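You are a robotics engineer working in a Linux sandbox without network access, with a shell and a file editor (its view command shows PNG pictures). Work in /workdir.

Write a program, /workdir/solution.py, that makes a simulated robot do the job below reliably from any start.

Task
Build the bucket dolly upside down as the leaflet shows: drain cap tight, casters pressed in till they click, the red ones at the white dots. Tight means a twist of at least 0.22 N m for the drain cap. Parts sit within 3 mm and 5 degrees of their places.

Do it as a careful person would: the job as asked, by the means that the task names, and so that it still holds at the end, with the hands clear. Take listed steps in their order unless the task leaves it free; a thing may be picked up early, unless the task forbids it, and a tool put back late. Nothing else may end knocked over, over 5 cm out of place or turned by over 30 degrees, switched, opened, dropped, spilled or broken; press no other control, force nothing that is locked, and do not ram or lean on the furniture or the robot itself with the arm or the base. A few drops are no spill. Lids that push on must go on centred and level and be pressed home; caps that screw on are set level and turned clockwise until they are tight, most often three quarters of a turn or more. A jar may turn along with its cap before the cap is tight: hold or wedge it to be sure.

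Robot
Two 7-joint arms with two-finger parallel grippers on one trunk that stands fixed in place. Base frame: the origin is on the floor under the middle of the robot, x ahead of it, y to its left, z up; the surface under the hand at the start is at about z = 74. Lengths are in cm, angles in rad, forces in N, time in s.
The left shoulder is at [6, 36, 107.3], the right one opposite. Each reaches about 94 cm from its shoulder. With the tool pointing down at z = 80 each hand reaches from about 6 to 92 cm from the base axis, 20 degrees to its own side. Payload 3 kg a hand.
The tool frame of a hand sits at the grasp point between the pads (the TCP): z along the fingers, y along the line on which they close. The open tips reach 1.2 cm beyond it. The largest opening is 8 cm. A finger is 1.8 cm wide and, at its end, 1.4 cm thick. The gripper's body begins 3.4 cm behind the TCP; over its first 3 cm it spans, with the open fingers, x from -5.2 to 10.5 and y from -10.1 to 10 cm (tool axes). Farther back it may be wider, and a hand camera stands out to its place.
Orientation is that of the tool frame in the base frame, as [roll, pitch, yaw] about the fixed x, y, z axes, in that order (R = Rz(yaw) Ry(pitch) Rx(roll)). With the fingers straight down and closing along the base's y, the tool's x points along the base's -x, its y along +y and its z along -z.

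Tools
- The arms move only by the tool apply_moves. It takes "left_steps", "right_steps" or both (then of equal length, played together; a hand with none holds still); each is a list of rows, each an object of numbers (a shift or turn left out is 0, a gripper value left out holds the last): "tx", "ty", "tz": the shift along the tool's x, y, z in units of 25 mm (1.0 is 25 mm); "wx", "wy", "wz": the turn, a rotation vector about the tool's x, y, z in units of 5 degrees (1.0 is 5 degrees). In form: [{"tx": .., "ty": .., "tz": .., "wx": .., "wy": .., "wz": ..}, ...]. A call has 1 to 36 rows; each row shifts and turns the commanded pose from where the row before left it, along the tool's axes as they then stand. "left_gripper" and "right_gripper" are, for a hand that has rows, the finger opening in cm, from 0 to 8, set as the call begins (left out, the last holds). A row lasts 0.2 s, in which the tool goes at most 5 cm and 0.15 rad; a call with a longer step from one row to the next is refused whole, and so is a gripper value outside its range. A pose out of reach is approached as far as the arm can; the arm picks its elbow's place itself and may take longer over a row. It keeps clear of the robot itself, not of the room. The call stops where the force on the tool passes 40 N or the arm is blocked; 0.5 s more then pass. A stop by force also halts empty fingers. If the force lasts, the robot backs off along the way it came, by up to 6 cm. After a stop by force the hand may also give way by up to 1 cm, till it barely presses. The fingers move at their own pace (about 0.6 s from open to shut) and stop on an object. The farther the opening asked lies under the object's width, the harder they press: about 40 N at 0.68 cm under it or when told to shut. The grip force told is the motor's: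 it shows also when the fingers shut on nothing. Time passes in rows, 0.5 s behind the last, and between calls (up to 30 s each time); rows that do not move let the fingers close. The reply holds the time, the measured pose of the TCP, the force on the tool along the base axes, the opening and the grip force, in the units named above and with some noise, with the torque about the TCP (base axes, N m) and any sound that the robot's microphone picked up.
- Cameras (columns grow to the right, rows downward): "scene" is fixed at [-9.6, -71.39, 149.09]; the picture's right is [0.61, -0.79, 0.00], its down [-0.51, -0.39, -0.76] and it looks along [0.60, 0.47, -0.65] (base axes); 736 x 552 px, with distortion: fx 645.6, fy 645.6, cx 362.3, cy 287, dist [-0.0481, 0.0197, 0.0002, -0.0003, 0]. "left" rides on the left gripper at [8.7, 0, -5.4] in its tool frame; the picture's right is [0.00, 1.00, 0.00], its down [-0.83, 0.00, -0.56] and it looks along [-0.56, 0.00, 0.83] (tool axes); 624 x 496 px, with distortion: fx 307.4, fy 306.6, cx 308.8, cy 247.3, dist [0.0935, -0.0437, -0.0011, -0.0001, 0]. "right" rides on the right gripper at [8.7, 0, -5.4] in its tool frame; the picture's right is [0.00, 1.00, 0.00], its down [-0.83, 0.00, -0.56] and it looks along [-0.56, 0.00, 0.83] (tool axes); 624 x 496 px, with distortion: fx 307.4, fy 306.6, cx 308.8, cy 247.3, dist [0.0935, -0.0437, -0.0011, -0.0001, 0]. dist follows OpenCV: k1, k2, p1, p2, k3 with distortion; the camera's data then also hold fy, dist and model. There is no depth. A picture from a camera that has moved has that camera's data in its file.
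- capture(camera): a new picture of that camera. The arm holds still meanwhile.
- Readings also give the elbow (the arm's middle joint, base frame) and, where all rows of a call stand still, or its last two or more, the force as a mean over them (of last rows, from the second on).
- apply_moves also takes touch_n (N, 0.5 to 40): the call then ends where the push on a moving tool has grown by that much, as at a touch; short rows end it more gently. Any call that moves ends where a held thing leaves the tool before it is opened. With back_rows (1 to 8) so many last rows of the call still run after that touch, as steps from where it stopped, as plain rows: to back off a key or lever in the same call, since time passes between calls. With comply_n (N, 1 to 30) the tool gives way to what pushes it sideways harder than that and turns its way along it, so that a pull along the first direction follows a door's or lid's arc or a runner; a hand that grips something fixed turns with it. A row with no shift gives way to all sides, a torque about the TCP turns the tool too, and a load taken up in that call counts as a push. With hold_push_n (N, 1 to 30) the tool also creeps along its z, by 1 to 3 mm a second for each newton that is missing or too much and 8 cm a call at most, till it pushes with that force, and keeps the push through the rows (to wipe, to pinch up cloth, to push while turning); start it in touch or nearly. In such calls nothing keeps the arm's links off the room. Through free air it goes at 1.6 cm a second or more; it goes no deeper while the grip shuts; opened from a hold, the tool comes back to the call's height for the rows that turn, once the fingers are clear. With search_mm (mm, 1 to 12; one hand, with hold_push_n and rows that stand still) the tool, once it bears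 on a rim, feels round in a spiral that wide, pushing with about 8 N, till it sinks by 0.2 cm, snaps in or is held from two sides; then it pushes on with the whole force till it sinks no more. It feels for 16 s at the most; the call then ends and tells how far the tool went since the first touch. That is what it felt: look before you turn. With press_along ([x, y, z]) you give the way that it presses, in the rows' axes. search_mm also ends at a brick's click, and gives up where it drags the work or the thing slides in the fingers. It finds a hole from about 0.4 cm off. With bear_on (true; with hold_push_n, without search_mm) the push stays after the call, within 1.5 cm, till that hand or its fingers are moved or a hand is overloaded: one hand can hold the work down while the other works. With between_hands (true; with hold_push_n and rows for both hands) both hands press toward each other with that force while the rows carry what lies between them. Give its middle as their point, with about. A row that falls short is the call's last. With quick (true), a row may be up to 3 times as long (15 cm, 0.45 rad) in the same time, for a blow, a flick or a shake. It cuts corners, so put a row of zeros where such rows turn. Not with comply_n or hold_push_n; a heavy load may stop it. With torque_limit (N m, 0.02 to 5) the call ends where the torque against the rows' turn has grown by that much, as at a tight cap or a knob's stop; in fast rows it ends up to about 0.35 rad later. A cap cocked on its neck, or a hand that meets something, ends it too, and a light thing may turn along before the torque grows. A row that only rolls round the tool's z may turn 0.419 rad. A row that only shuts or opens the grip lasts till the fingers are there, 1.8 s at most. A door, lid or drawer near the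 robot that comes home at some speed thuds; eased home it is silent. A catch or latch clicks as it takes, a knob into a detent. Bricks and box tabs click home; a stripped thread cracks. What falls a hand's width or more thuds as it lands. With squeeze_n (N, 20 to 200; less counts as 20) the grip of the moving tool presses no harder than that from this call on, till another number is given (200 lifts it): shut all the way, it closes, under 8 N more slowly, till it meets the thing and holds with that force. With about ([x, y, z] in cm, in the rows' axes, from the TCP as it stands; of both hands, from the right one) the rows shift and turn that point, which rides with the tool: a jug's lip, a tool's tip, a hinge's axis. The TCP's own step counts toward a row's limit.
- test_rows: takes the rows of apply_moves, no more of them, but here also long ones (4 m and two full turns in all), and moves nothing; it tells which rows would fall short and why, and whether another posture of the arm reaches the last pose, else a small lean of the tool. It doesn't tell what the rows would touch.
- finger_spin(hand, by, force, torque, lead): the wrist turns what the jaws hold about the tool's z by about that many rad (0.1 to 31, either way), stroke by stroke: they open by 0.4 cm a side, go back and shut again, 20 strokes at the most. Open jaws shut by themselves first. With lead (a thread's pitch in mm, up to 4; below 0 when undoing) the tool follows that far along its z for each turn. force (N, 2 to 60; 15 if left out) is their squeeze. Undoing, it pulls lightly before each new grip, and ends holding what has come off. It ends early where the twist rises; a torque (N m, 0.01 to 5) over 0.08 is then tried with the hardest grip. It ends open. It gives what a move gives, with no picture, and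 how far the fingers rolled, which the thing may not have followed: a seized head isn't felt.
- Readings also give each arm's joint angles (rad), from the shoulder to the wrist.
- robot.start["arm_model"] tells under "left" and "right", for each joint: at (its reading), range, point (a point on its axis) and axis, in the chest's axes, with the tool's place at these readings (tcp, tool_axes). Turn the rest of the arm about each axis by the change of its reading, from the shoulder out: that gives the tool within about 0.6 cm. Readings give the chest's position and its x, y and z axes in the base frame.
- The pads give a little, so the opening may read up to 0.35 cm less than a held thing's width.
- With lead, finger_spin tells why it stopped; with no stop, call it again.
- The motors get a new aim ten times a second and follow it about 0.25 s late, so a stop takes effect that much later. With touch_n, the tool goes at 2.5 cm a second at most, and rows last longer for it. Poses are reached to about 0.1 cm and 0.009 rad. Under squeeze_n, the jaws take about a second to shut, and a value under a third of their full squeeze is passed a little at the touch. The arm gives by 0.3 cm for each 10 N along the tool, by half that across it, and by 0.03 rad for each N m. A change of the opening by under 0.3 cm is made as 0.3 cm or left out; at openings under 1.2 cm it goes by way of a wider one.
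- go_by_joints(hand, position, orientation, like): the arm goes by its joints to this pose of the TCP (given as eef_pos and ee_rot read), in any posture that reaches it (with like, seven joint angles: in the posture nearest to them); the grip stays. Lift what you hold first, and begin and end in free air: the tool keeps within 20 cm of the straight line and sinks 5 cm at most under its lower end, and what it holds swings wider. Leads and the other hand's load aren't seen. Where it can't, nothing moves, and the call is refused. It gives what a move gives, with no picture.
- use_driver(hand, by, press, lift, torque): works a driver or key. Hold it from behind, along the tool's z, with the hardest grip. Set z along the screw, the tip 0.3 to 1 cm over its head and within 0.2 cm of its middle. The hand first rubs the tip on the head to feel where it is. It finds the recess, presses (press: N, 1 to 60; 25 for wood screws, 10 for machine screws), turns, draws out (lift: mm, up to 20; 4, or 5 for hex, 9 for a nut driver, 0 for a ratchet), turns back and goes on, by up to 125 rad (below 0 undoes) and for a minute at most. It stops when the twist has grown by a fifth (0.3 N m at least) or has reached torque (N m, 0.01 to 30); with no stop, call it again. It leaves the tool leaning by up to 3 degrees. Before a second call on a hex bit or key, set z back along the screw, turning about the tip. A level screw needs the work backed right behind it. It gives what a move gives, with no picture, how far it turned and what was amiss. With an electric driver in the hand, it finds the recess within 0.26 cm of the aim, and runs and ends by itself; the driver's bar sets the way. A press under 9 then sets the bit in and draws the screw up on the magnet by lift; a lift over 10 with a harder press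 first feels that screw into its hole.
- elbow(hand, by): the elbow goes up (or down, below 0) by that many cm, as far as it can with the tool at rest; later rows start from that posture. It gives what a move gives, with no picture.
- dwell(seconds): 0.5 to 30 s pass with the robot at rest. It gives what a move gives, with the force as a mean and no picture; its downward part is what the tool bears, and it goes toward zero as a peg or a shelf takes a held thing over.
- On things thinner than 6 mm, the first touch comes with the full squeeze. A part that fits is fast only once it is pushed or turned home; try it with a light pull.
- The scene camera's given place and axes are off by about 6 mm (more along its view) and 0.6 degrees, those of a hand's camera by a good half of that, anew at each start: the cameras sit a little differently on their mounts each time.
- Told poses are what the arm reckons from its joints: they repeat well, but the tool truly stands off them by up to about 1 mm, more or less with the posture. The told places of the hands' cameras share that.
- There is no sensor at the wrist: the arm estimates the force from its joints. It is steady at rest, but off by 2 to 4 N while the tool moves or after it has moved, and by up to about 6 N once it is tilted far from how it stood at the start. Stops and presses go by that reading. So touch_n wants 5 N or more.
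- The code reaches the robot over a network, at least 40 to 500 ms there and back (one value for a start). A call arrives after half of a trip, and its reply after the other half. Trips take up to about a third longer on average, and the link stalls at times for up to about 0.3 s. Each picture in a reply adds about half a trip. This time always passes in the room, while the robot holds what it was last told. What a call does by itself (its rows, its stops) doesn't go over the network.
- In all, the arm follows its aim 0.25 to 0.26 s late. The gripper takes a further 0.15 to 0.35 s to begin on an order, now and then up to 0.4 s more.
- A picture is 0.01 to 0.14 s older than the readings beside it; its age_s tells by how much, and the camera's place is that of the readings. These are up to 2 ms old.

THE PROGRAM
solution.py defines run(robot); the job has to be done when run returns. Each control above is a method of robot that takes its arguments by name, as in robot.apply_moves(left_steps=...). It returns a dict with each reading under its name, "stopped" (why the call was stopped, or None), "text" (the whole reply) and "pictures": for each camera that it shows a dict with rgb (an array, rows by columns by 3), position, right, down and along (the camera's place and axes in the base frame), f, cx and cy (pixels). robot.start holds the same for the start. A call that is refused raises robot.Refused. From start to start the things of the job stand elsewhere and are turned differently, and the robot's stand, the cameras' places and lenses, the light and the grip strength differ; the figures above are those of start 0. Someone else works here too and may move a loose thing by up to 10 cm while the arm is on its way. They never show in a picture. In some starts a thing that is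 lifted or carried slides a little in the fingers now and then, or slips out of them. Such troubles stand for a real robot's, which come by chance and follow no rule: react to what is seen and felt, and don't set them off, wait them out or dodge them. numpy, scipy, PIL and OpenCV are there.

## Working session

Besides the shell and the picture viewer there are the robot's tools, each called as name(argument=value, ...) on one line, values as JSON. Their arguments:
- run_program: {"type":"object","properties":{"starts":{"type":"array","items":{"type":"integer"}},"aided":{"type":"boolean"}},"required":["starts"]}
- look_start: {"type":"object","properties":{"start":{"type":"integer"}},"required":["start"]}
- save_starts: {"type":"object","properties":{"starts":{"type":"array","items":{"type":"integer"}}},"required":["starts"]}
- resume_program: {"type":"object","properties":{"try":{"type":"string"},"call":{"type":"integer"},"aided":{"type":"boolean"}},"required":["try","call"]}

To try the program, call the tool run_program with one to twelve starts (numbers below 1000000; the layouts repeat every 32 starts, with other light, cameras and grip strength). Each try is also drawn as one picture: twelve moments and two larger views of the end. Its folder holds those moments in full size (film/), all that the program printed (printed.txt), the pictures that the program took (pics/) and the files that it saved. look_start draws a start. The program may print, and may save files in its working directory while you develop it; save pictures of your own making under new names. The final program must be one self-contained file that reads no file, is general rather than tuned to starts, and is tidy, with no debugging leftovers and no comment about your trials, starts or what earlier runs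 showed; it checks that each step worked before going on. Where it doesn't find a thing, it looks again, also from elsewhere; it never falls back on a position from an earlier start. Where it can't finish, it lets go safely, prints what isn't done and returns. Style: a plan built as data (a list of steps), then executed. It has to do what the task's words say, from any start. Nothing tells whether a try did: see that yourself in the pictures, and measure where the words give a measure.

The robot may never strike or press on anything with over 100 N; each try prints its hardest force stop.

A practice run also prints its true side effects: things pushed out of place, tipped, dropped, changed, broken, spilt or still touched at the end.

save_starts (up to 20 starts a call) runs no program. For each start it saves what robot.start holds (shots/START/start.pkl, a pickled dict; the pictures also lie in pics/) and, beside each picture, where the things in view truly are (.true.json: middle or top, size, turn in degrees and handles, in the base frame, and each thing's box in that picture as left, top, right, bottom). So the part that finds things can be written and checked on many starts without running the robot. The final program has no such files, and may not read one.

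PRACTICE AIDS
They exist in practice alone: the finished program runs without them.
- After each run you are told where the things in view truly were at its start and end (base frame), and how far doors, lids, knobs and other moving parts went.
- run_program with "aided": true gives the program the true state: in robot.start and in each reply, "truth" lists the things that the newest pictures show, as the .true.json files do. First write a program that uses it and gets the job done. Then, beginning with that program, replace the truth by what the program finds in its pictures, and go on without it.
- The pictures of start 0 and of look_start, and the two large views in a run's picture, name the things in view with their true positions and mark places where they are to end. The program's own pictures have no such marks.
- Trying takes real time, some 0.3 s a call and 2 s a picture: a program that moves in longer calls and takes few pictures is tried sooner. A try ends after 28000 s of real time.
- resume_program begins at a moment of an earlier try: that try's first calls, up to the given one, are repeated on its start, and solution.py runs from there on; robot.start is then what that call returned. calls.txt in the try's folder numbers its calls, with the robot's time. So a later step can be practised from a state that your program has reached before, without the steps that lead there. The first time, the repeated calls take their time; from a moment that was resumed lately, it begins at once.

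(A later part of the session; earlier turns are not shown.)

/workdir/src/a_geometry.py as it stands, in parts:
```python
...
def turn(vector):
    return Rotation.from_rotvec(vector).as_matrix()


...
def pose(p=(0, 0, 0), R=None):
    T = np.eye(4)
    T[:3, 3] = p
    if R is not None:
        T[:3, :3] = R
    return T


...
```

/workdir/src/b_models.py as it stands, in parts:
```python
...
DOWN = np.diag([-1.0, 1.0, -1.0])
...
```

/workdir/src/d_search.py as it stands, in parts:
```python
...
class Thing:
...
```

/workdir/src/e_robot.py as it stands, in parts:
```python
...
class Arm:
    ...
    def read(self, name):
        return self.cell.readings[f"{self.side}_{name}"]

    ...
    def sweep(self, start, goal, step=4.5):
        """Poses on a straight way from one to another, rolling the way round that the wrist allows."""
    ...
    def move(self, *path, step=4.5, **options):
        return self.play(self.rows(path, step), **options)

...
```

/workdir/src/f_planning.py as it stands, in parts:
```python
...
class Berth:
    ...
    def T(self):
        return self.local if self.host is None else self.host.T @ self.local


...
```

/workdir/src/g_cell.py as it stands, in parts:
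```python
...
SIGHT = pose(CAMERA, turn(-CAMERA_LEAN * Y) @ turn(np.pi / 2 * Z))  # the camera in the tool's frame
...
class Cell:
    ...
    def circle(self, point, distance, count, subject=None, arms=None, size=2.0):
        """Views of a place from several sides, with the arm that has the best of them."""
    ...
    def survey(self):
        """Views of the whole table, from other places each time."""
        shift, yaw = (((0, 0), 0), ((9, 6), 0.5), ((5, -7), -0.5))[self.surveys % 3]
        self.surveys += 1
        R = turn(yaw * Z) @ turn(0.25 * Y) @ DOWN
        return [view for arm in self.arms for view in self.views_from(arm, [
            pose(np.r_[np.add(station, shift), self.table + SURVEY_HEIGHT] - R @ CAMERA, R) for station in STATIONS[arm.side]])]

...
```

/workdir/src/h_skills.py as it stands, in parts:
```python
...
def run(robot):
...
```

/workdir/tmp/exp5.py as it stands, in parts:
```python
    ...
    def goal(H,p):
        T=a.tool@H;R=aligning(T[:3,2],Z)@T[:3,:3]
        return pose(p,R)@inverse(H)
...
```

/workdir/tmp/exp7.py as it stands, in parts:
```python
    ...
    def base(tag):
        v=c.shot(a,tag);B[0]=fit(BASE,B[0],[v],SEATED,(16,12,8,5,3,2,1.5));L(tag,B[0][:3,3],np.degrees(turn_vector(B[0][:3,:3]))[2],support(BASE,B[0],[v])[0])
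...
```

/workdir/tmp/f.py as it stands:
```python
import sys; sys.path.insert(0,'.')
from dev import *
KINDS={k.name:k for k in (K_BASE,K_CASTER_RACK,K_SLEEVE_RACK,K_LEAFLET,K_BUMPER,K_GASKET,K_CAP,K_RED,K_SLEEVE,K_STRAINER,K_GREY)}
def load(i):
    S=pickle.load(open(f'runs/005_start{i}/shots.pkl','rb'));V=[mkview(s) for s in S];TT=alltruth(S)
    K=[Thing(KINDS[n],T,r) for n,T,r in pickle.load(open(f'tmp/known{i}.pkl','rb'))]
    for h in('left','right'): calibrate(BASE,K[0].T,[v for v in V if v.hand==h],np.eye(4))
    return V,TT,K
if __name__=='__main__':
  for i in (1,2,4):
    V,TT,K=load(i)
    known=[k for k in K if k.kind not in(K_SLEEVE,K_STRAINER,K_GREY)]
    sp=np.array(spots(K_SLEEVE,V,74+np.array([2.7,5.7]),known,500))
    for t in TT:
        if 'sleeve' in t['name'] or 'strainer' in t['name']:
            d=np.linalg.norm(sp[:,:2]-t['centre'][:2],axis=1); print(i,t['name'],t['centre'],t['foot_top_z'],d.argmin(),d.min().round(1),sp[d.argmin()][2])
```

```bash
            if kind is K_BASE:
                poses = [min((T @ pose(R=R) for R in spins(5)), key=lambda T: greenness(apply(T, DOTS), views))]
            else:
                poses = [T @ pose(shift * X, R) for shift in (-5, 0, 5) for R in spins(2)]
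            found += [rated(kind, fit(kind.model, raised(T, self.table - T[2, 3]), views, SEATED, (5, 3, 2), others), views, others) for T in poses]
        return max((thing for thing in found if thing.rating > DOUBTFUL), key=lambda thing: thing.rating, default=None)

    def find_leaflet(self, views):
        views = [view for view in views if abs(view.eye[1]) < 30]
        area = ((self.base.T[0, 3] + 22, self.base.T[0, 3] + 46), (-30, 30))
        poses = shape_spots(K_LEAFLET, views, K_LEAFLET.usual, lambda p: np.full(len(p), self.table), 5, area, 1.3)
        found = [rated(K_LEAFLET, fit(LEAFLET, T, views, SEATED, (8, 5, 3, 2)), views) for T in poses]
        return max((thing for thing in found if thing.rating > DOUBTFUL), key=lambda thing: thing.rating, default=None)

    def refit(self, floor, views):
        """Follows the base or a rack, which may have been pushed along, with all that is set into it."""
        others = [thing.solid for thing in self.things if thing is not floor and thing.kind is not K_LEAFLET]
        others = [(model, T) for model, T in others if np.linalg.norm((T - floor.T)[:2, 3]) < 28]
        others += [(arm.load.kind.model, arm.held) for arm in self.arms if arm.load]
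        found = rated(floor.kind, fit(floor.kind.model, floor.T, views, SEATED, (10, 6, 4, 3, 2, 1.5), others), views, others)
        if found.rating < SURE:
            found = refine(floor.kind, floor.T, views, (0.8, 0.8, 0.01, 1e-4, 1e-4, 0.1), others)
        if found.rating < CONFIRMED:
            found = self.find_floor(floor.kind, self.circle(floor.middle, 36, 4, floor, size=12))
        if not found:
            raise Mishap(f"the {floor.kind.name} is not to be seen")
        floor.T = found.T
        for thing in self.things:
            if thing.berth:
                thing.T = thing.berth.T

    def locate(self, thing, views):
        """Follows a loose thing in close views; tells whether it is still about where it was."""
        kind, others = thing.kind, screens(self.others(thing), thing.middle)
        level = kind not in CASTERS and thing.T[2, 2] > 0.99
        spread = (0.4, 0.4, 0.1, 1e-4, 1e-4, 0.2) if level else (0.35, 0.35, 0.25, 0.08, 0.08, 0.12)
        found = refine(kind, thing.T, views, spread, others)
        if not thing.berth:
            found = rested(found, views, self.others(thing), self.table)
        if found.rating < CONFIRMED:
            self.lose(thing)
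            return False
        thing.T, thing.rating = despun(kind, found.T, thing.T), found.rating
        return True

    def lose(self, thing):
        self.things = self.others(thing)
        self.lost.append(thing)

    def examine(self, thing):
        """A doubtful find as it turns out from close by, or None."""
        kind = thing.kind
        self.things.append(thing)
        try:
            views = self.circle(thing.middle, 20, 3, thing)
        finally:
            self.things.remove(thing)
        spot, others = apply(thing.T, kind.anchor), screens(self.things, thing.middle)
        floors = np.unique(floor_heights(spot + np.vstack([0 * Z, 2.5 * around(6)]), self.things, self.table))
        fits = [refine(kind, thing.T, views, (0.4, 0.4, 0.4, 0.12, 0.12, 0.2), others), search(kind, spot, views, floors, kind.upset, others)]
        found = max((rested(found, views, self.things, self.table) for found in fits), key=lambda found: found.rating)
        return found if found.rating > CONFIRMED and not any(found.clashes(other) for other in self.things) else None

    def take_stock(self, kind, views, upset, area=AREA):
        """Adds the things of a kind that these views show and that are still missing."""
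        if self.missing(kind):
            for thing in find_all(kind, views, self.things, self.table, self.missing(kind) + 2, upset, area):
                if self.missing(kind) and not any(thing.clashes(other) for other in self.things):
                    thing = thing if thing.rating > SURE else self.examine(thing)
                    self.things += [thing] if thing else []

    def seek(self, kinds):
        """Looks for missing things: around where they were last seen, then all over the table."""
        for thing in [thing for thing in self.lost if thing.kind in kinds]:
            self.lost.remove(thing)
            if self.missing(thing.kind):
                place = thing.middle * (1, 1, 0) + self.table * Z
                self.take_stock(thing.kind, self.circle(place, 32, 3, size=8), True, surroundings(place, 17))
        for _ in range(2):
            if any(self.missing(kind) for kind in kinds):
                views = self.survey()
                for kind in kinds:
                    self.take_stock(kind, views, False)
                    self.take_stock(kind, views, True)


def greenness(points, views):
    return np.mean(np.concatenate([sample(view.stuff("green"), view.pixels(points[view.shows(points)])) for view in views] + [[1]]))
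E
cat > src/h_skills.py <<'E'


# ------------------------------------------------------------------ taking and setting down

ENTRY = 3.4  # a thing comes in this far over its berth
SQUEEZES = {K_STRAINER: 25}
# A thing that comes down to this height over its seat has found its way in.
ENTERED = {K_STRAINER: 0.9, K_SLEEVE: 1.1, K_CAP: 1.2, K_GASKET: 2.8, K_BUMPER: 2.3, K_RED: 1.0, K_GREY: 1.0}


def way_out(tool):
    """The steepest direction along the pads' faces."""
    return unit(Z - tool[2, 1] * tool[:3, 1])


def feel(arm, goal, step, force=7):
    """Creeps to a pose; a touch that comes a second time at the same place ends it."""
    for _ in range(3):
        before = arm.tool
        if not arm.move(goal, step=step, touch_n=force) or arm.miss(before) < 0.3 or arm.miss(goal) < 0.3 or arm.force[2] > 4:
            return


def sighted(cell, move):
    """Looks at a thing from over its grasp; tells whether it lies as the move takes it to."""
    arm, thing = move.arm, move.thing
    points = thing.points[::len(thing.points) // 24]
    views = cell.peer(arm, thing.T @ move.grasp, points, thing, move.wide, 1 + (thing.kind in CASTERS or thing.T[2, 2] < 0.99))
    if thing.berth:
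        cell.refit(cell.base, views)
    before = thing.T
    return cell.locate(thing, views) and displacement(thing.kind, before, thing.T) < 0.4


def take(cell, move):
    arm, thing = move.arm, move.thing
    tool = thing.T @ move.grasp
    depth = Relief([thing], cell.table).lift(tool, TIPS, 1.6, move.wide) + 0.5
    entry = shifted(tool, way_out(tool) * np.clip(depth, 1.5, 4.5))
    cell.travel(arm, entry, move.wide)
    arm.settle(entry, 0.06)
    feel(arm, tool, 0.3, 8)
    if arm.miss(tool) > 0.35:
        arm.failures.append((tool, 3))
        raise Mishap(f"the fingers met something on their way to a {thing.kind.name}")
    arm.settle(tool, 0.06)
    off = (inverse(arm.tool) @ tool)[:3, 3]
    arm.grip(0, SQUEEZES.get(thing.kind, 200))
    if not (-0.45 if move.exact else -0.4 * move.width) < arm.opening - move.width < 0.3:
        arm.failures.append((tool, 1.5))
        arm.grip(move.wide)
        raise Mishap(f"the grasp of a {thing.kind.name} failed")
    cell.things.remove(thing)
    arm.load, arm.inside = thing, shifted(inverse(move.grasp), off * (1, 0, 1))


def lift(arm):
    """Draws the load gently out of its place."""
    way = arm.held[:3, 2] if arm.held[2, 2] > 0.95 else Z
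    arm.load.berth = None
    stopped = arm.move(shifted(arm.tool, 3 * way), step=0.4, touch_n=20)
    if stopped:
        raise Mishap(f"a {arm.load.kind.name} did not come away: {stopped}")


def regard_load(arm, views):
    """Sees how the load sits between the fingers."""
    kind, tool = arm.load.kind, arm.tool
    found = refine(kind, arm.held, views, (0.15, 0.03, 0.25, 0.01, 0.1, 0.01), axes=tool[:3, :3])
    if found.rating < DOUBTFUL:
        raise Mishap(f"a {kind.name} does not sit in the fingers as it should")
    arm.inside = inverse(tool) @ despun(kind, found.T, arm.held)


def aim(cell, move):
    """Looks at the berth and at the load from over the berth; gives the tool's pose with the load in place."""
    arm, berth = move.arm, move.berth
    wanted = move.goal @ inverse(move.grasp)
    if berth.host:
        views = cell.peer(arm, berth.T @ wanted @ inverse(arm.inside), berth.T[:3, 3] + 3 * Z + 1.7 * around(12))
        regard_load(arm, views)
        cell.refit(berth.host, views)
    return berth.T @ wanted @ inverse(arm.inside)


def enter(cell, move):
    """Carries the load to its berth and lowers it till it stands there."""
    arm, kind = move.arm, move.thing.kind
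    lift(arm)
    for _ in range(3):
        goal = aim(cell, move)
        cell.travel(arm, raised(goal, ENTRY))
        arm.settle(raised(goal, ENTRY))
        feel(arm, raised(goal, -0.15 if move.berth.host else -0.6), 0.15)
        entered = goal[2, 3] + (ENTERED[kind] if move.berth.host else 1.2)
        if arm.tool[2, 3] > entered and move.berth.host and kind not in RINGS:
            arm.play([{}] * 2, hold_push_n=8, search_mm=4, press_along=list(-arm.tool[2, :3]))
            ease(arm)
        if arm.opening < 0.25:
            raise Mishap(f"a {kind.name} slipped out of the fingers")
        if arm.tool[2, 3] < entered:
            return
        arm.move(raised(arm.tool, 2), step=0.5)
    arm.failures.append((goal, 3))
    raise Mishap(f"a {kind.name} does not go into its place")


def ease(arm):
    """Takes the push off the tool."""
    for _ in range(4):
        if arm.force[2] < 4:
            break
        arm.move(raised(arm.tool, 0.03 * arm.force[2]), step=0.2)


def let_go(cell, arm, opening):
    thing, thing.T = arm.load, arm.held
    cell.things.append(thing)
    arm.load = None
    arm.grip(opening)
    arm.move(shifted(arm.tool, 3.5 * way_out(arm.tool)), step=0.8)


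def set_down(cell, move):
    """Takes the load to a rest on the way."""
    enter(cell, move)
    ease(move.arm)
    let_go(cell, move.arm, move.wide)
    thing = move.thing
    thing.T = despun(thing.kind, move.berth.T, thing.T)
    cell.locate(thing, cell.peer(move.arm, move.berth.T @ move.goal, thing.points[::len(thing.points) // 24], thing))


def make_safe(cell):
    """Empties the hands: a load goes onto the nearest free place, and one that is gone is noted as lost."""
    for arm in cell.arms:
        if arm.load and arm.opening < 0.25:
            arm.load.T, arm.load.berth = arm.held, None
            cell.lost.append(arm.load)
            arm.load = None
        elif arm.load and arm.load.berth:
            ease(arm)
            let_go(cell, arm, arm.opening + 1.3)
        elif arm.load:
            put_away(cell, arm)


def put_away(cell, arm):
    relief, opening = Relief(cell.things, cell.table), arm.opening
    reach = apply(pose(R=arm.tool[:3, :3]) @ arm.inside, arm.load.kind.model.points)
    drop = max(-reach[:, 2].min(), relief.lift(pose(R=arm.tool[:3, :3]), TIPS, 0.2, opening + 1.3) - cell.table + 0.2)
    tools = np.array([pose(spot + drop * Z, R @ arm.tool[:3, :3]) for spot in cell.free_spots(relief, np.zeros(3), 0) for R in spins(8)])
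    widths = np.full(len(tools), opening)
    costs = stance_costs(arm, tools, widths, widths + 1.3, relief, 3.0) + 0.03 * np.linalg.norm((tools - arm.tool)[:, :3, 3], axis=1)
    goal = tools[costs.argmin()]
    cell.travel(arm, raised(goal, ENTRY))
    feel(arm, raised(goal, -1), 0.2)
    let_go(cell, arm, opening + 1.3)


# ------------------------------------------------------------------ mounting

def seated(cell, arm, thing, seat):
    """Looks whether a thing that was let go sits in its seat; if it is near but not down, it stays noted there."""
    thing.berth = Berth(inverse(cell.base.T) @ pose(seat.T[:3, 3], aligning(thing.T[:3, 2], Z) @ thing.T[:3, :3]), cell.base)
    thing.T = thing.berth.T
    views = cell.peer(arm, raised(arm.tool, -3), thing.points[::len(thing.points) // 24], thing)
    cell.refit(cell.base, views)
    found = refine(thing.kind, thing.T, views, (0.06, 0.06, 0.4, 0.06, 0.06, 0.05), screens(cell.others(thing), thing.middle))
    off = inverse(thing.T) @ found.T
    if found.rating < DOUBTFUL:
        cell.lose(thing)
        thing.berth = None
        raise Mishap(f"a {thing.kind.name} is not to be seen in its place")
    return np.linalg.norm(off[:3, 3]) < 0.25 and angle_between(off[:3, 2], Z) < 0.07


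def tamp(cell, arm, thing, opening):
    """Presses a thing down into its seat with the fingertips."""
    top = thing.points[:, 2].max() + 1.15
    tools = np.array([pose(np.r_[thing.T[:2, 3], top], R @ DOWN) for R in spins(24)])
    widths = np.full(len(tools), opening)
    costs = stance_costs(arm, raised(tools, 0.15), widths, widths, Relief(cell.others(thing), cell.table), 3.0)
    goal = tools[np.argmin(costs + 0.2 * np.linalg.norm(tools[:, :3, :3] - arm.tool[:3, :3], axis=(1, 2)))]
    cell.travel(arm, raised(goal, ENTRY + 0.5), opening)
    arm.settle(raised(goal, ENTRY + 0.5))
    feel(arm, raised(goal, -0.3), 0.15, 10)
    arm.move(raised(arm.tool, ENTRY), step=0.8)


def drop_in(cell, move, tamping):
    """Mounts a thing that only has to lie in or around its seat."""
    arm, thing = move.arm, move.thing
    enter(cell, move)
    arm.move(raised(arm.tool, 0.1))
    let_go(cell, arm, move.wide)
    for _ in range(2):
        if seated(cell, arm, thing, move.berth):
            return True
        tamp(cell, arm, thing, tamping)
    return seated(cell, arm, thing, move.berth)


def free_turn(arm, way):
    """How far the wrist can roll the tool about its z, this way round, in rad."""
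    angles = np.arange(1, 60) * 0.1
    strains = arm.strain(np.array([arm.tool @ pose(R=R) for R in turn(way * angles[:, None] * Z)]))
    return 0.1 * np.argmax(np.r_[strains, np.inf] > arm.strain(arm.tool) + 1)


def twist(arm, angle, rate, push, torque):
    """Turns the tool clockwise in one call while pushing; gives how far it got and whether the torque stopped it."""
    before = arm.tool
    stopped = arm.play([{"wz": np.degrees(rate) / 5}] * int(min(36, angle / rate)), hold_push_n=push, torque_limit=torque)
    ease(arm)
    return turn_vector(before[:3, :3].T @ arm.tool[:3, :3])[2], bool(stopped)


def regrip(arm, opening):
    """Takes the cap anew, with the wrist wound back."""
    here = arm.tool
    arm.grip(opening)
    back = min(free_turn(arm, -1), 3.3)
    arm.play([{"wz": -np.degrees(back) / 5 / 9}] * 9)
    arm.settle(pose(here[:3, 3], here[:3, :3] @ turn(-back * Z)))
    arm.grip(0)


def screw_on(cell, move):
    """Sets the cap on and turns it till it is tight; the push on it keeps the base from turning along."""
    arm, thing = move.arm, move.thing
    if not thing.berth:
        enter(cell, move)
    thing.berth = Berth(inverse(cell.base.T) @ arm.held, cell.base)
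    tight = False
    for _ in range(12):
        if free_turn(arm, 1) < 2.0:
            regrip(arm, move.wide)
        _, stopped = twist(arm, min(free_turn(arm, 1), 3.0), 0.085, 15, 0.25)
        if stopped:
            regrip(arm, move.wide)
            tight = all(twist(arm, 0.5, 0.017, 25, 0.4)[1] for _ in range(2))
        if tight:
            break
    let_go(cell, arm, move.wide)
    return seated(cell, arm, thing, move.berth) and tight


def press_in(cell, move):
    """Sets a caster in, turns it as the leaflet shows and presses it till it clicks."""
    arm, thing, seat = move.arm, move.thing, move.berth
    if not thing.berth:
        enter(cell, move)
        thing.berth = Berth(inverse(cell.base.T) @ arm.held, cell.base)
        if not move.straight or angle_between(arm.held[:3, 0], seat.T[:3, 0]) > 0.2:
            ease(arm)
            let_go(cell, arm, move.wide)
            return False
    else:
        regard_load(arm, [arm.look()])
        foot = np.r_[seat.T[:2, 3], arm.held[2, 3] + 0.15]
        way = arm.sweep(arm.tool, pose(foot, seat.T[:3, :3]) @ inverse(arm.inside))
        arm.move(*(shifted(T, foot - (T @ arm.inside)[:3, 3]) for T in way), step=1.0, touch_n=15)
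        feel(arm, seat.T @ inverse(arm.inside), 0.1)
    clicked = False
    for step in (0.05,) * 8 + (0.25,):
        arm.move(raised(arm.tool, -5 * step), step=step)
        clicked = any(sound in cell.readings["text"] for sound in ("snap", "click"))
        if clicked:
            break
    ease(arm)
    let_go(cell, arm, move.wide)
    return seated(cell, arm, thing, seat) and clicked


# ------------------------------------------------------------------ the job

@dataclass
class Step:
    task: str
    kind: Kind
    seat: np.ndarray  # in the base's frame
    mount: object  # given the cell and a move whose thing is in the hand, it tells whether that is home


TRAILING = turn(-np.pi / 2 * Z)  # the way the leaflet shows the casters turned
PLAN = [
    Step("strainer into the drain", K_STRAINER, pose(3.95 * Z), partial(drop_in, tamping=0)),
    Step("gasket over the drain", K_GASKET, pose(PLATE * Z), partial(drop_in, tamping=3.5)),
    Step("drain cap screwed tight", K_CAP, pose(4.25 * Z), screw_on),
    *(Step(f"bumper over socket {k + 1}", K_BUMPER, pose(SOCKETS[k] + PLATE * Z), partial(drop_in, tamping=3.8)) for k in range(5)),
    *(Step(f"sleeve into socket {k + 1}", K_SLEEVE, pose(SOCKETS[k] + 3.95 * Z), partial(drop_in, tamping=0)) for k in range(5)),
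    *(Step(f"red caster into socket {k + 1}", K_RED, pose(SOCKETS[k] + 4.55 * Z, TRAILING), press_in) for k in BRAKED),
    *(Step(f"grey caster into socket {k + 1}", K_GREY, pose(SOCKETS[k] + 4.55 * Z, TRAILING), press_in)
      for k in range(5) if k not in BRAKED),
]
TRIES = 14  # moves and mishaps that one step may take


def get_bearings(cell):
    """Finds the base, tunes the cameras on it and finds everything else."""
    views = cell.survey()
    cell.things, cell.base = [], cell.find_floor(K_BASE, views)
    if not cell.base:
        raise Mishap("the base is not to be seen")
    cell.things = [thing for thing in (cell.base, cell.find_leaflet(views)) if thing]
    for arm in cell.arms:
        for distance in (30, 22):
            views += cell.circle(cell.base.T[:3, 3] + PLATE * Z, distance, 3, cell.base, [arm], 9)
        own = [view for view in views if view.hand == arm.side]
        cell.base.T, arm.correction = calibrate(BASE, cell.base.T, own, arm.correction)
        if min(support(BASE, cell.base.T, [view]) for view in own[-6:]) < CONFIRMED:
            raise Mishap("the base did not stay where it was")
    cell.things = [thing for thing in (cell.base, cell.find_leaflet(views)) if thing]
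    for kind in (K_CASTER_RACK, K_SLEEVE_RACK):
        cell.things += filter(None, [cell.find_floor(kind, views[:8])])
    if len(cell.things) < 4:
        raise Mishap("a rack or the leaflet is not to be seen")
    for kind in STOCK:
        cell.take_stock(kind, views[:8] + views[8::3], False)
    cell.seek(list(STOCK))


def choose(cell, kind, seat):
    """The next move toward getting a thing of this kind into a seat."""
    things = [thing for thing in cell.loose if thing.kind is kind]
    for thing in things:
        if thing.berth and np.linalg.norm((thing.T - seat.T)[:2, 3]) < 1:
            return Planner(cell, thing).direct(seat, straight=kind not in RINGS)
    planners = [Planner(cell, thing) for thing in things]
    move = min((planner.direct(seat) for planner in planners), key=lambda move: move.cost)
    if move.cost > HANDLING * (1 + (kind in CASTERS)):
        move = min((planner.roundabout(seat) for planner in planners), key=lambda move: move.cost)
    if move.cost < np.inf:
        return move
    places = np.array([seat.T[:3, 3]] + [thing.middle for thing in things])
    for other in sorted(cell.loose, key=lambda other: np.linalg.norm(places - other.middle, axis=1).min()):
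        if np.linalg.norm(places - other.middle, axis=1).min() < 14:
            move = Planner(cell, other).roundabout(next_seat(cell, other.kind), 10)
            if move.cost < np.inf:
                return move
    raise Mishap(f"there is no way to take a {kind.name}")


def next_seat(cell, kind):
    done = sum(thing.home and thing.kind is kind for thing in cell.things)
    return Berth([step.seat for step in PLAN if step.kind is kind][done], cell.base)


def lay_out(cell):
    """Moves things that the mounted parts would shut in to free places, while they can still be taken."""
    for _ in range(TRIES):
        foreseen = [Thing(step.kind, cell.base.T @ step.seat) for step in PLAN]
        for thing in cell.loose:
            earlier = foreseen[:max(i for i, step in enumerate(PLAN) if step.kind is thing.kind)]
            later = Planner(cell, thing, [other for other in earlier if other.kind is not thing.kind or thing.kind is K_GREY])
            if later.take.min() > Planner(cell, thing).take.min() + HANDLING:
                move = Planner(cell, thing).roundabout(next_seat(cell, thing.kind), 6)
                if move.cost < np.inf:
                    break
        else:
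            return
        if sighted(cell, move):
            take(cell, move)
            set_down(cell, move)
        cell.seek([thing.kind])


def carry_out(cell, step):
    seat = Berth(step.seat, cell.base)
    for _ in range(TRIES):
        if not any(thing.kind is step.kind for thing in cell.loose) or cell.lost:
            cell.seek(list(dict.fromkeys([step.kind] + [thing.kind for thing in cell.lost])))
        if not any(thing.kind is step.kind for thing in cell.loose):
            raise Mishap(f"no {step.kind.name} is to be seen")
        move = choose(cell, step.kind, seat)
        if sighted(cell, move):
            take(cell, move)
            if move.berth is not seat:
                set_down(cell, move)
            elif step.mount(cell, move):
                move.thing.home = True
                return
    raise Mishap("it does not go home")


def persist(cell, tries, action, *arguments):
    """Does something, anew after each mishap; tells whether it came to its end."""
    for _ in range(tries):
        try:
            make_safe(cell)
            action(cell, *arguments)
            return True
        except Mishap as mishap:
            print(f"Mishap: {mishap}.")
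    return False


def withdraw(cell):
    for arm in cell.arms:
        cell.park(arm)


def run(robot):
    cell, undone = Cell(robot), list(PLAN)
    if persist(cell, 3, get_bearings):
        persist(cell, 3, lay_out)
        while undone and persist(cell, 7, carry_out, undone[0]):
            undone.pop(0)
    persist(cell, 3, withdraw)
    print("Not done: " + "; ".join(step.task for step in undone) if undone else "The dolly is built.")
E
python3 - <<'E'
s=open('/workdir/src/a_geometry.py').read()
s=s.replace("from functools import cache, cached_property","from functools import cache, cached_property, partial")
open('/workdir/src/a_geometry.py','w').write(s)
s=open('/workdir/src/f_planning.py').read()
s=s.replace('''    costs[ok] = cost
    for failed, charge in arm.failures:
        costs[(np.linalg.norm(tools[:, :3, 3] - failed[:3, 3], axis=1) < 2.5)
              & (np.linalg.norm(tools[:, :3, :3] - failed[:3, :3], axis=(1, 2)) < 0.5)] += charge
    return costs
''','''    costs[ok] = cost + arm.charges(tools[ok])
    return costs
''')
s=s.replace('''    wide: float
    straight: bool
    berth''','''    wide: float
    exact: bool
    straight: bool
    berth''')
s=s.replace("                    grasp.straight, berths[i], goals[i])","                    grasp.exact, grasp.straight, berths[i], goals[i])")
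s=s.replace("        self.things = list(things)\n","")
open('/workdir/src/f_planning.py','w').write(s)
s=open('/workdir/src/e_robot.py').read()
s=s.replace('''    def sweep(self''','''    def charges(self, tools):
        """A cost for each tool pose that is over or near one at which something went wrong."""
        costs = np.zeros(len(tools))
        for failed, charge in self.failures:
            costs[(np.linalg.norm((tools - failed)[:, :3, 3] * (1, 1, 0.4), axis=1) < 2.5)
                  & (np.linalg.norm((tools - failed)[:, :3, :3], axis=(1, 2)) < 0.5)] += charge
        return costs

    def sweep(self''')
open('/workdir/src/e_robot.py','w').write(s)
E
cat > tmp/trace.py <<'E'


# ---- development trace
import pickle, time, traceback, json
np.set_printoptions(precision=2, suppress=True, linewidth=220)
_log = open('log.txt', 'w'); _S = dict(n=0, cell=None, depth=0, looks=[], truth=[], t0=time.time())
def L(*a): print(f"{_S['n']:4d}", ' ' * _S['depth'], *a, file=_log, flush=True)
def fmt(T): return f"{T[:3,3].round(2).tolist()} up{T[:3,2].round(2).tolist()} yaw{np.degrees(np.arctan2(T[1,0],T[0,0])):.1f}"
NAMES={'bumper':'rubber bumper','sleeve':'caster sleeve','strainer':'drain strainer','gasket':'drain gasket','drain cap':'drain cap','grey caster':'plain caster','red caster':'braked caster','base':'base'}
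def terr(kind, T):
    c = apply(T, kind.model.middle)
    tr = [t for t in _S['truth'] if NAMES.get(kind.name, '?') in t['name']]
    if not tr: return ''
    t = min(tr, key=lambda t: np.linalg.norm(c - t['centre']))
    if kind in CASTERS: P = apply(T, kind.model.points); c = (P.min(0) + P.max(0)) / 2; c = apply(T, kind.model.middle)
    return f"TRUTH d{(c - t['centre']).round(2).tolist()} tilt{t['tilt']} yaw{t['yaw']}" if np.linalg.norm(c - t['centre']) < 12 else ''
_call = Cell.call
def call(self, name, **k):
    _S['cell'] = self; _S['n'] += 1
    r = _call(self, name, **k)
    if name == 'capture':
        _S['truth'] = r.get('truth') or []
        return r
    h = 'left' if 'left_steps' in k or k.get('hand') == 'left' else 'right'
    txt = ';'.join(l for l in r['text'].split('\n') if not l.startswith(('left_', 'right_', 'chest', 'time', 'stops so', 'left joints', 'right joints')))
    opts = {a: (round(b, 2) if isinstance(b, float) else b) for a, b in k.items() if not a.endswith('steps') and a != 'press_along'}
    L(f". {h[0]}{len(k.get(h+'_steps', []))}", opts or '', f"p{r[h+'_eef_pos']} F{r[h+'_ft_force']} Mz{r[h+'_moment'][2]} w{r[h+'_gripper_width']} t{r['time']}", txt[:170])
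    return r
Cell.call = call
_look = Arm.look
def look(self):
    v = _look(self)
    _S['looks'].append(dict(n=_S['n'], hand=self.side, tool=self.tool, opening=self.opening, correction=self.correction, neutral=self.neutral, truth=_S['truth'],
        load=(self.load.kind.name, self.inside) if self.load else None, things=[(t.kind.name, t.T, t.home) for t in self.cell.things]))
    pickle.dump(_S['looks'], open('looks.pkl', 'wb'))
    v.n = _S['n']; L('look', self.side, self.tool[:3, 3].round(1))
    return v
Arm.look = look
def wrap(owner, name, before=None, after=None):
    f = getattr(owner, name) if owner else globals()[name]
    def g(*a, **k):
        if before: L(f"{name}:", before(*a, **k))
        _S['depth'] += 1
        try: r = f(*a, **k)
        except Mishap as m:
            if not getattr(m, 'told', 0): L('MISHAP', m); m.told = 1
            raise
        finally: _S['depth'] -= 1
        if after: L(f"{name} =", after(r, *a, **k))
        return r
    setattr(owner, name, g) if owner else globals().__setitem__(name, g)
    return f, g
th = lambda t: f"{t.kind.name} r{t.rating:.2f} {fmt(t.T)} {terr(t.kind, t.T)}" if t else None
lean = lambda T: int(np.degrees(np.arccos(-T[2, 2].clip(-1, 1))))
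mv = lambda m: f"{m.thing.kind.name} at {m.thing.middle.round(1)} {m.arm.side} cost {m.cost:.1f} w{m.width:.2f}/{m.wide:.2f} lean {lean(m.thing.T @ m.grasp)},{lean(m.berth.T @ m.goal)} -> {m.berth.host.kind.name if m.berth.host else 'table'} {m.berth.T[:3,3].round(1)}"
wrap(None, 'refine', after=lambda r, kind, T, *a, **k: th(r) + f" moved {(r.T - T)[:3,3].round(2)} {np.degrees(turn_vector(r.T[:3,:3] @ T[:3,:3].T)).round(1)}")
wrap(None, 'find_all', after=lambda r, kind, *a, **k: f"{kind.name} " + ' '.join(f"{t.middle.round(0)}r{t.rating:.2f}" for t in r))
wrap(None, 'calibrate', after=lambda r, m, T, views, *a: f"{fmt(r[0])} C{r[1][:3,3].round(2)} {np.degrees(turn_vector(r[1][:3,:3])).round(2)} {np.array([support(m, r[0], [v]) for v in views])}")
wrap(Cell, 'find_floor', after=lambda r, *a: th(r)); wrap(Cell, 'find_leaflet', after=lambda r, *a: th(r))
def _b(c, floor, views): _S['T'] = floor.T; return floor.kind.name
wrap(Cell, 'refit', after=lambda r, c, floor, views: f"{fmt(floor.T)} s{support(floor.kind.model, floor.T, views, [t.solid for t in c.things if t.berth] + [(a.load.kind.model, a.held) for a in c.arms if a.load]):.2f}")
wrap(Cell, 'locate', after=lambda r, c, t, v: f"{r} {th(t)}")
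wrap(Cell, 'examine', before=lambda c, t: th(t), after=lambda r, *a: th(r))
wrap(Cell, 'seek', before=lambda c, kinds: [(k.name, c.missing(k)) for k in kinds])
wrap(None, 'sighted', before=lambda c, m: mv(m), after=lambda r, *a: r)
for _n in ('take', 'enter', 'set_down'): wrap(None, _n, before=lambda *a: '')
wrap(None, 'tamp', before=lambda *a: ''); wrap(None, 'put_away', before=lambda *a: '')
def _b(arm, views): _S['in'] = arm.inside; return ''
wrap(None, 'regard_load', before=_b, after=lambda r, arm, v: f"in tool: d{(apply(arm.inside, arm.load.kind.model.middle) - apply(_S['in'], arm.load.kind.model.middle)).round(2)} {np.degrees(turn_vector(arm.inside[:3,:3] @ _S['in'][:3,:3].T)).round(1)}")
wrap(None, 'aim', after=lambda r, *a: fmt(r))
wrap(None, 'seated', after=lambda r, *a: r)
wrap(None, 'twist', after=lambda r, *a: r)
def _step(c, s):
    pickle.dump(dict(n=_S['n'], task=s.task, things=[(t.kind.name, t.T, t.rating, t.berth.local if t.berth else None, t.home) for t in c.things], arms=[(a.correction, a.neutral) for a in c.arms]), open(f"state{_S['n']:04d}.pkl", 'wb'))
    return f"===== {s.task}  real {time.time() - _S['t0']:.0f}s cpu {time.process_time():.0f}s"
wrap(None, 'carry_out', before=_step)
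wrap(None, 'lay_out', before=lambda c: '=====')
_run = run
def run(robot):
    try:
        if RESUME:
            st = pickle.loads(RESUME); _S['n'] = st['n']
            kinds = {k.name: k for k in FLOORS + (K_LEAFLET,) + tuple(STOCK)}
            def bearings(cell):
                cell.things = [Thing(kinds[n], T, r, b, home) for n, T, r, b, home in st['things']]
                cell.base = cell.things[0]
                for t in cell.things: t.berth = None if t.berth is None else Berth(t.berth, cell.base)
                for a, (c, n) in zip(cell.arms, st['arms']): a.correction, a.neutral = c, n
            globals()['get_bearings'] = bearings; globals()['lay_out'] = lambda c: None
            _persist = persist; skip = [s.task for s in PLAN[:[s.task for s in PLAN].index(st['task'])]]
            globals()['persist'] = lambda c, n, f, *a: True if a and a[0].task in skip else _persist(c, n, f, *a)
        if STOP:
            _co = carry_out
            def co(c, s):
                if s.task.startswith(STOP): raise SystemError('stop')
                return _co(c, s)
            globals()['carry_out'] = co
        _run(robot)
    except Exception:
        L(traceback.format_exc()); print(traceback.format_exc()[-900:])
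    L(f"end real {time.time() - _S['t0']:.0f}s cpu {time.process_time():.0f}s")
E
cat > build.sh <<'E'
#!/bin/bash
# ./build.sh            final program
# ./build.sh dev [statefile|-] [stop task]   with trace
cd /workdir
cat src/*.py > solution.py
if [ "$1" = dev ]; then
python3 - "$2" "$3" >> solution.py <<'P'
import sys
f=sys.argv[1]
print('RESUME =',repr(open(f,'rb').read()) if f not in('','-') else None); print('STOP =',repr(sys.argv[2]))
P
cat tmp/trace.py >> solution.py
fi
python3 -m pyflakes solution.py 2>/dev/null | head; python3 -m py_compile solution.py
E
chmod +x build.sh; ./build.sh dev - bumper; cd /tmp && python3 -c "exec(open('/workdir/solution.py').read())"
```

```text
(no output)
```

run_program(starts=[0], aided=true)

```text
start 0: the program ran to its end; ended at 0 s after 0 calls; force stops 0; side effects: none; picture: runs/015_start0/film.png
truly, at the start (base frame, cm): rubber bumper middle [64.4, -59.9, 74.8], turned 141.0 degrees; caster sleeve middle [63.2, -42.7, 75.5], turned 51.0 degrees; rubber bumper middle [52.6, -49.1, 74.8], turned 168.0 degrees; caster sleeve middle [73.4, -45.6, 75.5], turned 144.0 degrees; rubber bumper middle [51.7, -40.8, 74.8], turned -10.0 degrees; caster sleeve middle [43.5, -42.9, 75.5], turned -46.0 degrees; rubber bumper middle [44.9, -61.7, 74.8], turned -59.0 degrees; caster sleeve middle [39.9, -27.3, 75.5], turned 163.0 degrees; rubber bumper middle [55.0, -61.4, 74.8], turned -62.0 degrees; caster sleeve middle [69.1, -41.0, 75.5], turned 92.0 degrees; drain strainer middle [59.2, -49.3, 75.2], turned 113.0 degrees; drain gasket middle [86.5, -53.2, 74.4], turned -100.0 degrees; plain caster middle [42.5, 18.0, 75.5], turned 151.0 degrees; plain caster middle [45.5, 33.2, 75.5], turned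 -65.0 degrees; braked caster middle [54.0, 14.9, 78.8], turned -90.0 degrees; braked caster middle [71.1, 21.8, 78.8], turned 140.0 degrees
truly, at the end (base frame, cm): rubber bumper middle [64.4, -59.9, 74.8], turned 141.0 degrees; caster sleeve middle [63.2, -42.7, 75.5], turned 51.0 degrees; rubber bumper middle [52.6, -49.1, 74.8], turned 168.0 degrees; caster sleeve middle [73.4, -45.6, 75.5], turned 144.0 degrees; rubber bumper middle [51.7, -40.8, 74.8], turned -10.0 degrees; caster sleeve middle [43.5, -42.9, 75.5], turned -46.0 degrees; rubber bumper middle [44.9, -61.7, 74.8], turned -59.0 degrees; caster sleeve middle [39.9, -27.3, 75.5], turned 163.0 degrees; rubber bumper middle [55.0, -61.4, 74.8], turned -62.0 degrees; caster sleeve middle [69.1, -41.0, 75.5], turned 92.0 degrees; drain strainer middle [59.2, -49.3, 75.2], turned 113.0 degrees; drain gasket middle [86.5, -53.2, 74.4], turned -100.0 degrees; plain caster middle [42.5, 18.0, 75.5], turned 151.0 degrees; plain caster middle [45.5, 33.2, 75.5], turned -65.0 degrees; braked caster middle [54.0, 14.9, 78.8], turned -90.0 degrees; braked caster middle [71.1, 21.8, 78.8], turned 140.0 degrees
                                          ~~~~~~~~~~~~~~~^^^^^^^
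        pose(np.r_[np.add(station, shift), self.table + SURVEY_HEIGHT] - R @ CAMERA, R) for station in STATIONS[arm.side]])]
        ^^^^^^^^^^^^^^^^^^^^^^^^^^^^^^^^^^^^^^^^^^^^^^^^^^^^^^^^^^^^^^^^^^^^^^^^^^^^^^^^^^^^^^^^^^^^^^^^^^^^^^^^^^^^^^^^^^^
  File "solution.py", line 1438, in views_from
    self.travel(arm, tool, None if arm.load else 8)
    ~~~~~~~~~~~^^^^^^^^^^^^^^^^^^^^^^^^^^^^^^^^^^^^
  File "solution.py", line 1360, in travel
    self.park(other)
    ~~~~~~~~~^^^^^^^
  File "solution.py", line 1366, in park
    self.go(arm, goal)
    ~~~~~~~^^^^^^^^^^^
  File "solution.py", line 1375, in go
    path = [first] * 2 * (level > start[2, 3]) + arm.sweep(first, last) + [last, goal] * (level > goal[2, 3])
           ~~~~~~~~~~~~^~~~~~~~~~~~~~~~~~~~~~~
TypeError: can't multiply sequence by non-int of type 'numpy.bool'
```

```bash
cd /workdir && python3 - <<'E'
s=open('src/g_cell.py').read()
s=s.replace('''            path = [first] * 2 * (level > start[2, 3]) + arm.sweep(first, last) + [last, goal] * (level > goal[2, 3])
            stopped = arm.move(*path, opening=opening)
''','''            rise, descent = [first, first] if level > start[2, 3] else [], [last, goal] if level > goal[2, 3] else []
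            stopped = arm.move(*rise, *arm.sweep(first, last), *descent, opening=opening)
''')
open('src/g_cell.py','w').write(s)
E
./build.sh dev - bumper; cat > tmp/mock.py <<'E'
# smoke test without pictures: kinematic robot, things from tmp/known, vision stubbed
import sys; sys.path.insert(0,'.'); sys.path.insert(0,'tmp')
import dev; from dev import *
from f import KINDS
class R:
    class Refused(Exception): pass
    def __init__(s):
        s.T={'left':pose((68,5,105),DOWN),'right':pose((43,-53,109),DOWN)};s.w={'left':8,'right':8};s.start=s.rd();s.n=0;s.pic=pickle.load(open('runs/005_start0/shots.pkl','rb'))[0]['pic']
    def rd(s,stop=None):
        d={'stopped':stop,'text':'heard: snap'}
        for h in s.T: d.update({h+'_eef_pos':s.T[h][:3,3].tolist(),h+'_ee_rot':Rotation.from_matrix(s.T[h][:3,:3]).as_euler('xyz').tolist(),h+'_gripper_width':s.w[h],h+'_ft_force':[0,0,0]})
        return d
    def apply_moves(s,**k):
        s.n+=1
        for h in s.T:
            for r in k.get(h+'_steps',[]):
                t=np.array([r.get(a,0) for a in('tx','ty','tz')])*2.5;w=np.radians([r.get(a,0)*5 for a in('wx','wy','wz')])
                assert np.linalg.norm(t)<=5 and (np.linalg.norm(w)<=.15 or abs(w[2])<=.419 and not w[:2].any() and not t.any()),(t,w)
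                s.T[h]=s.T[h]@pose(t,turn(w))
            if h+'_gripper' in k: s.w[h]=k[h+'_gripper'] or W[0]
        return s.rd('torque' if 'torque_limit' in k else None)
    def capture(s,camera):
        C=s.T[camera]@SIGHT;s.n+=1
        return {**s.rd(),'pictures':{camera:{**s.pic,'position':C[:3,3],'right':C[:3,0],'down':C[:3,1],'along':C[:3,2]}}}
W=[1]
_t=dev.take
def tk(c,m): W[0]=m.width;_t(c,m)
dev.take=tk
dev.refine=lambda kind,T,*a,**k:Thing(kind,T,1);dev.rested=lambda t,*a:t;dev.rated=lambda k,T,*a:Thing(k,T,1);dev.fit=lambda m,T,*a,**k:T
for i in sys.argv[1:]:
    r=R()
    def gb(c):
        c.survey();c.things=[Thing(KINDS[n],T,q) for n,T,q in pickle.load(open(f'tmp/known{i}.pkl','rb'))];c.base=c.things[0]
        c.circle(c.base.middle,30,3,c.base,c.arms[:1],9)
    dev.get_bearings=gb;t0=time.time();dev.run(r);print(i,r.n,time.time()-t0)
E
OMP_NUM_THREADS=1 timeout 500 python3 tmp/mock.py 0 2>&1 | tail -12
```

```text
The dolly is built.
0 426 60.94197916984558
```

run_program(starts=[0], aided=true)

```text
start 0: the program ran to its end; ended at 672 s after 330 calls; force stops 0; side effects: none; picture: runs/016_start0/film.png
truly, at the start (base frame, cm): rubber bumper middle [64.4, -59.9, 74.8], turned 141.0 degrees; caster sleeve middle [63.2, -42.7, 75.5], turned 51.0 degrees; rubber bumper middle [52.6, -49.1, 74.8], turned 168.0 degrees; caster sleeve middle [73.4, -45.6, 75.5], turned 144.0 degrees; rubber bumper middle [51.7, -40.8, 74.8], turned -10.0 degrees; caster sleeve middle [43.5, -42.9, 75.5], turned -46.0 degrees; rubber bumper middle [44.9, -61.7, 74.8], turned -59.0 degrees; caster sleeve middle [39.9, -27.3, 75.5], turned 163.0 degrees; rubber bumper middle [55.0, -61.4, 74.8], turned -62.0 degrees; caster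 sleeve middle [69.1, -41.0, 75.5], turned 92.0 degrees; drain strainer middle [59.2, -49.3, 75.2], turned 113.0 degrees; drain gasket middle [86.5, -53.2, 74.4], turned -100.0 degrees; plain caster middle [42.5, 18.0, 75.5], turned 151.0 degrees; plain caster middle [45.5, 33.2, 75.5], turned -65.0 degrees; braked caster middle [54.0, 14.9, 78.8], turned -90.0 degrees; braked caster middle [71.1, 21.8, 78.8], turned 140.0 degrees
truly, at the end (base frame, cm): rubber bumper middle [64.4, -59.9, 74.8], turned 141.0 degrees; caster sleeve middle [63.2, -42.7, 75.5], turned 51.0 degrees; rubber bumper middle [52.6, -49.1, 74.8], turned 168.0 degrees; caster sleeve middle [73.4, -45.6, 75.5], turned 144.0 degrees; rubber bumper middle [51.7, -40.8, 74.8], turned -10.0 degrees; caster sleeve middle [43.5, -42.9, 75.5], turned -46.0 degrees; rubber bumper middle [44.9, -61.7, 74.8], turned -59.0 degrees; caster sleeve middle [39.9, -27.3, 75.5], turned 163.0 degrees; rubber bumper middle [55.0, -61.4, 74.8], turned -62.0 degrees; caster sleeve middle [69.1, -41.0, 75.5], turned 92.0 degrees; drain strainer middle [58.5, -11.1, 79.2], turned 163.0 degrees; drain gasket middle [58.5, -11.1, 77.8], turned -43.0 degrees; plain caster middle [42.5, 18.0, 75.5], turned 151.0 degrees; plain caster middle [45.5, 33.2, 75.5], turned -65.0 degrees; braked caster middle [54.0, 14.9, 78.8], turned -90.0 degrees; braked caster middle [71.1, 21.8, 78.8], turned 140.0 degrees
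Mishap: the base did not stay where it was.
Mishap: the grasp of a gasket failed.
Mishap: the right hand does not reach [ 79. -66.  91.].
Traceback (most recent call last):
  File "solution.py", line 2056, in run
    _run(robot)
    ~~~~^^^^^^^
  File "solution.py", line 1953, in run
    while undone and persist(cell, 7, carry_out, undone[0]):
                     ~~~~~~~^^^^^^^^^^^^^^^^^^^^^^^^^^^^^^^
  File "solution.py", line 1937, in persist
    action(cell, *arguments)
    ~~~~~~^^^^^^^^^^^^^^^^^^
  File "solution.py", line 2053, in co
    if s.task.startswith(STOP): raise SystemError('stop')
                                ^^^^^^^^^^^^^^^^^^^^^^^^^
SystemError: stop
```

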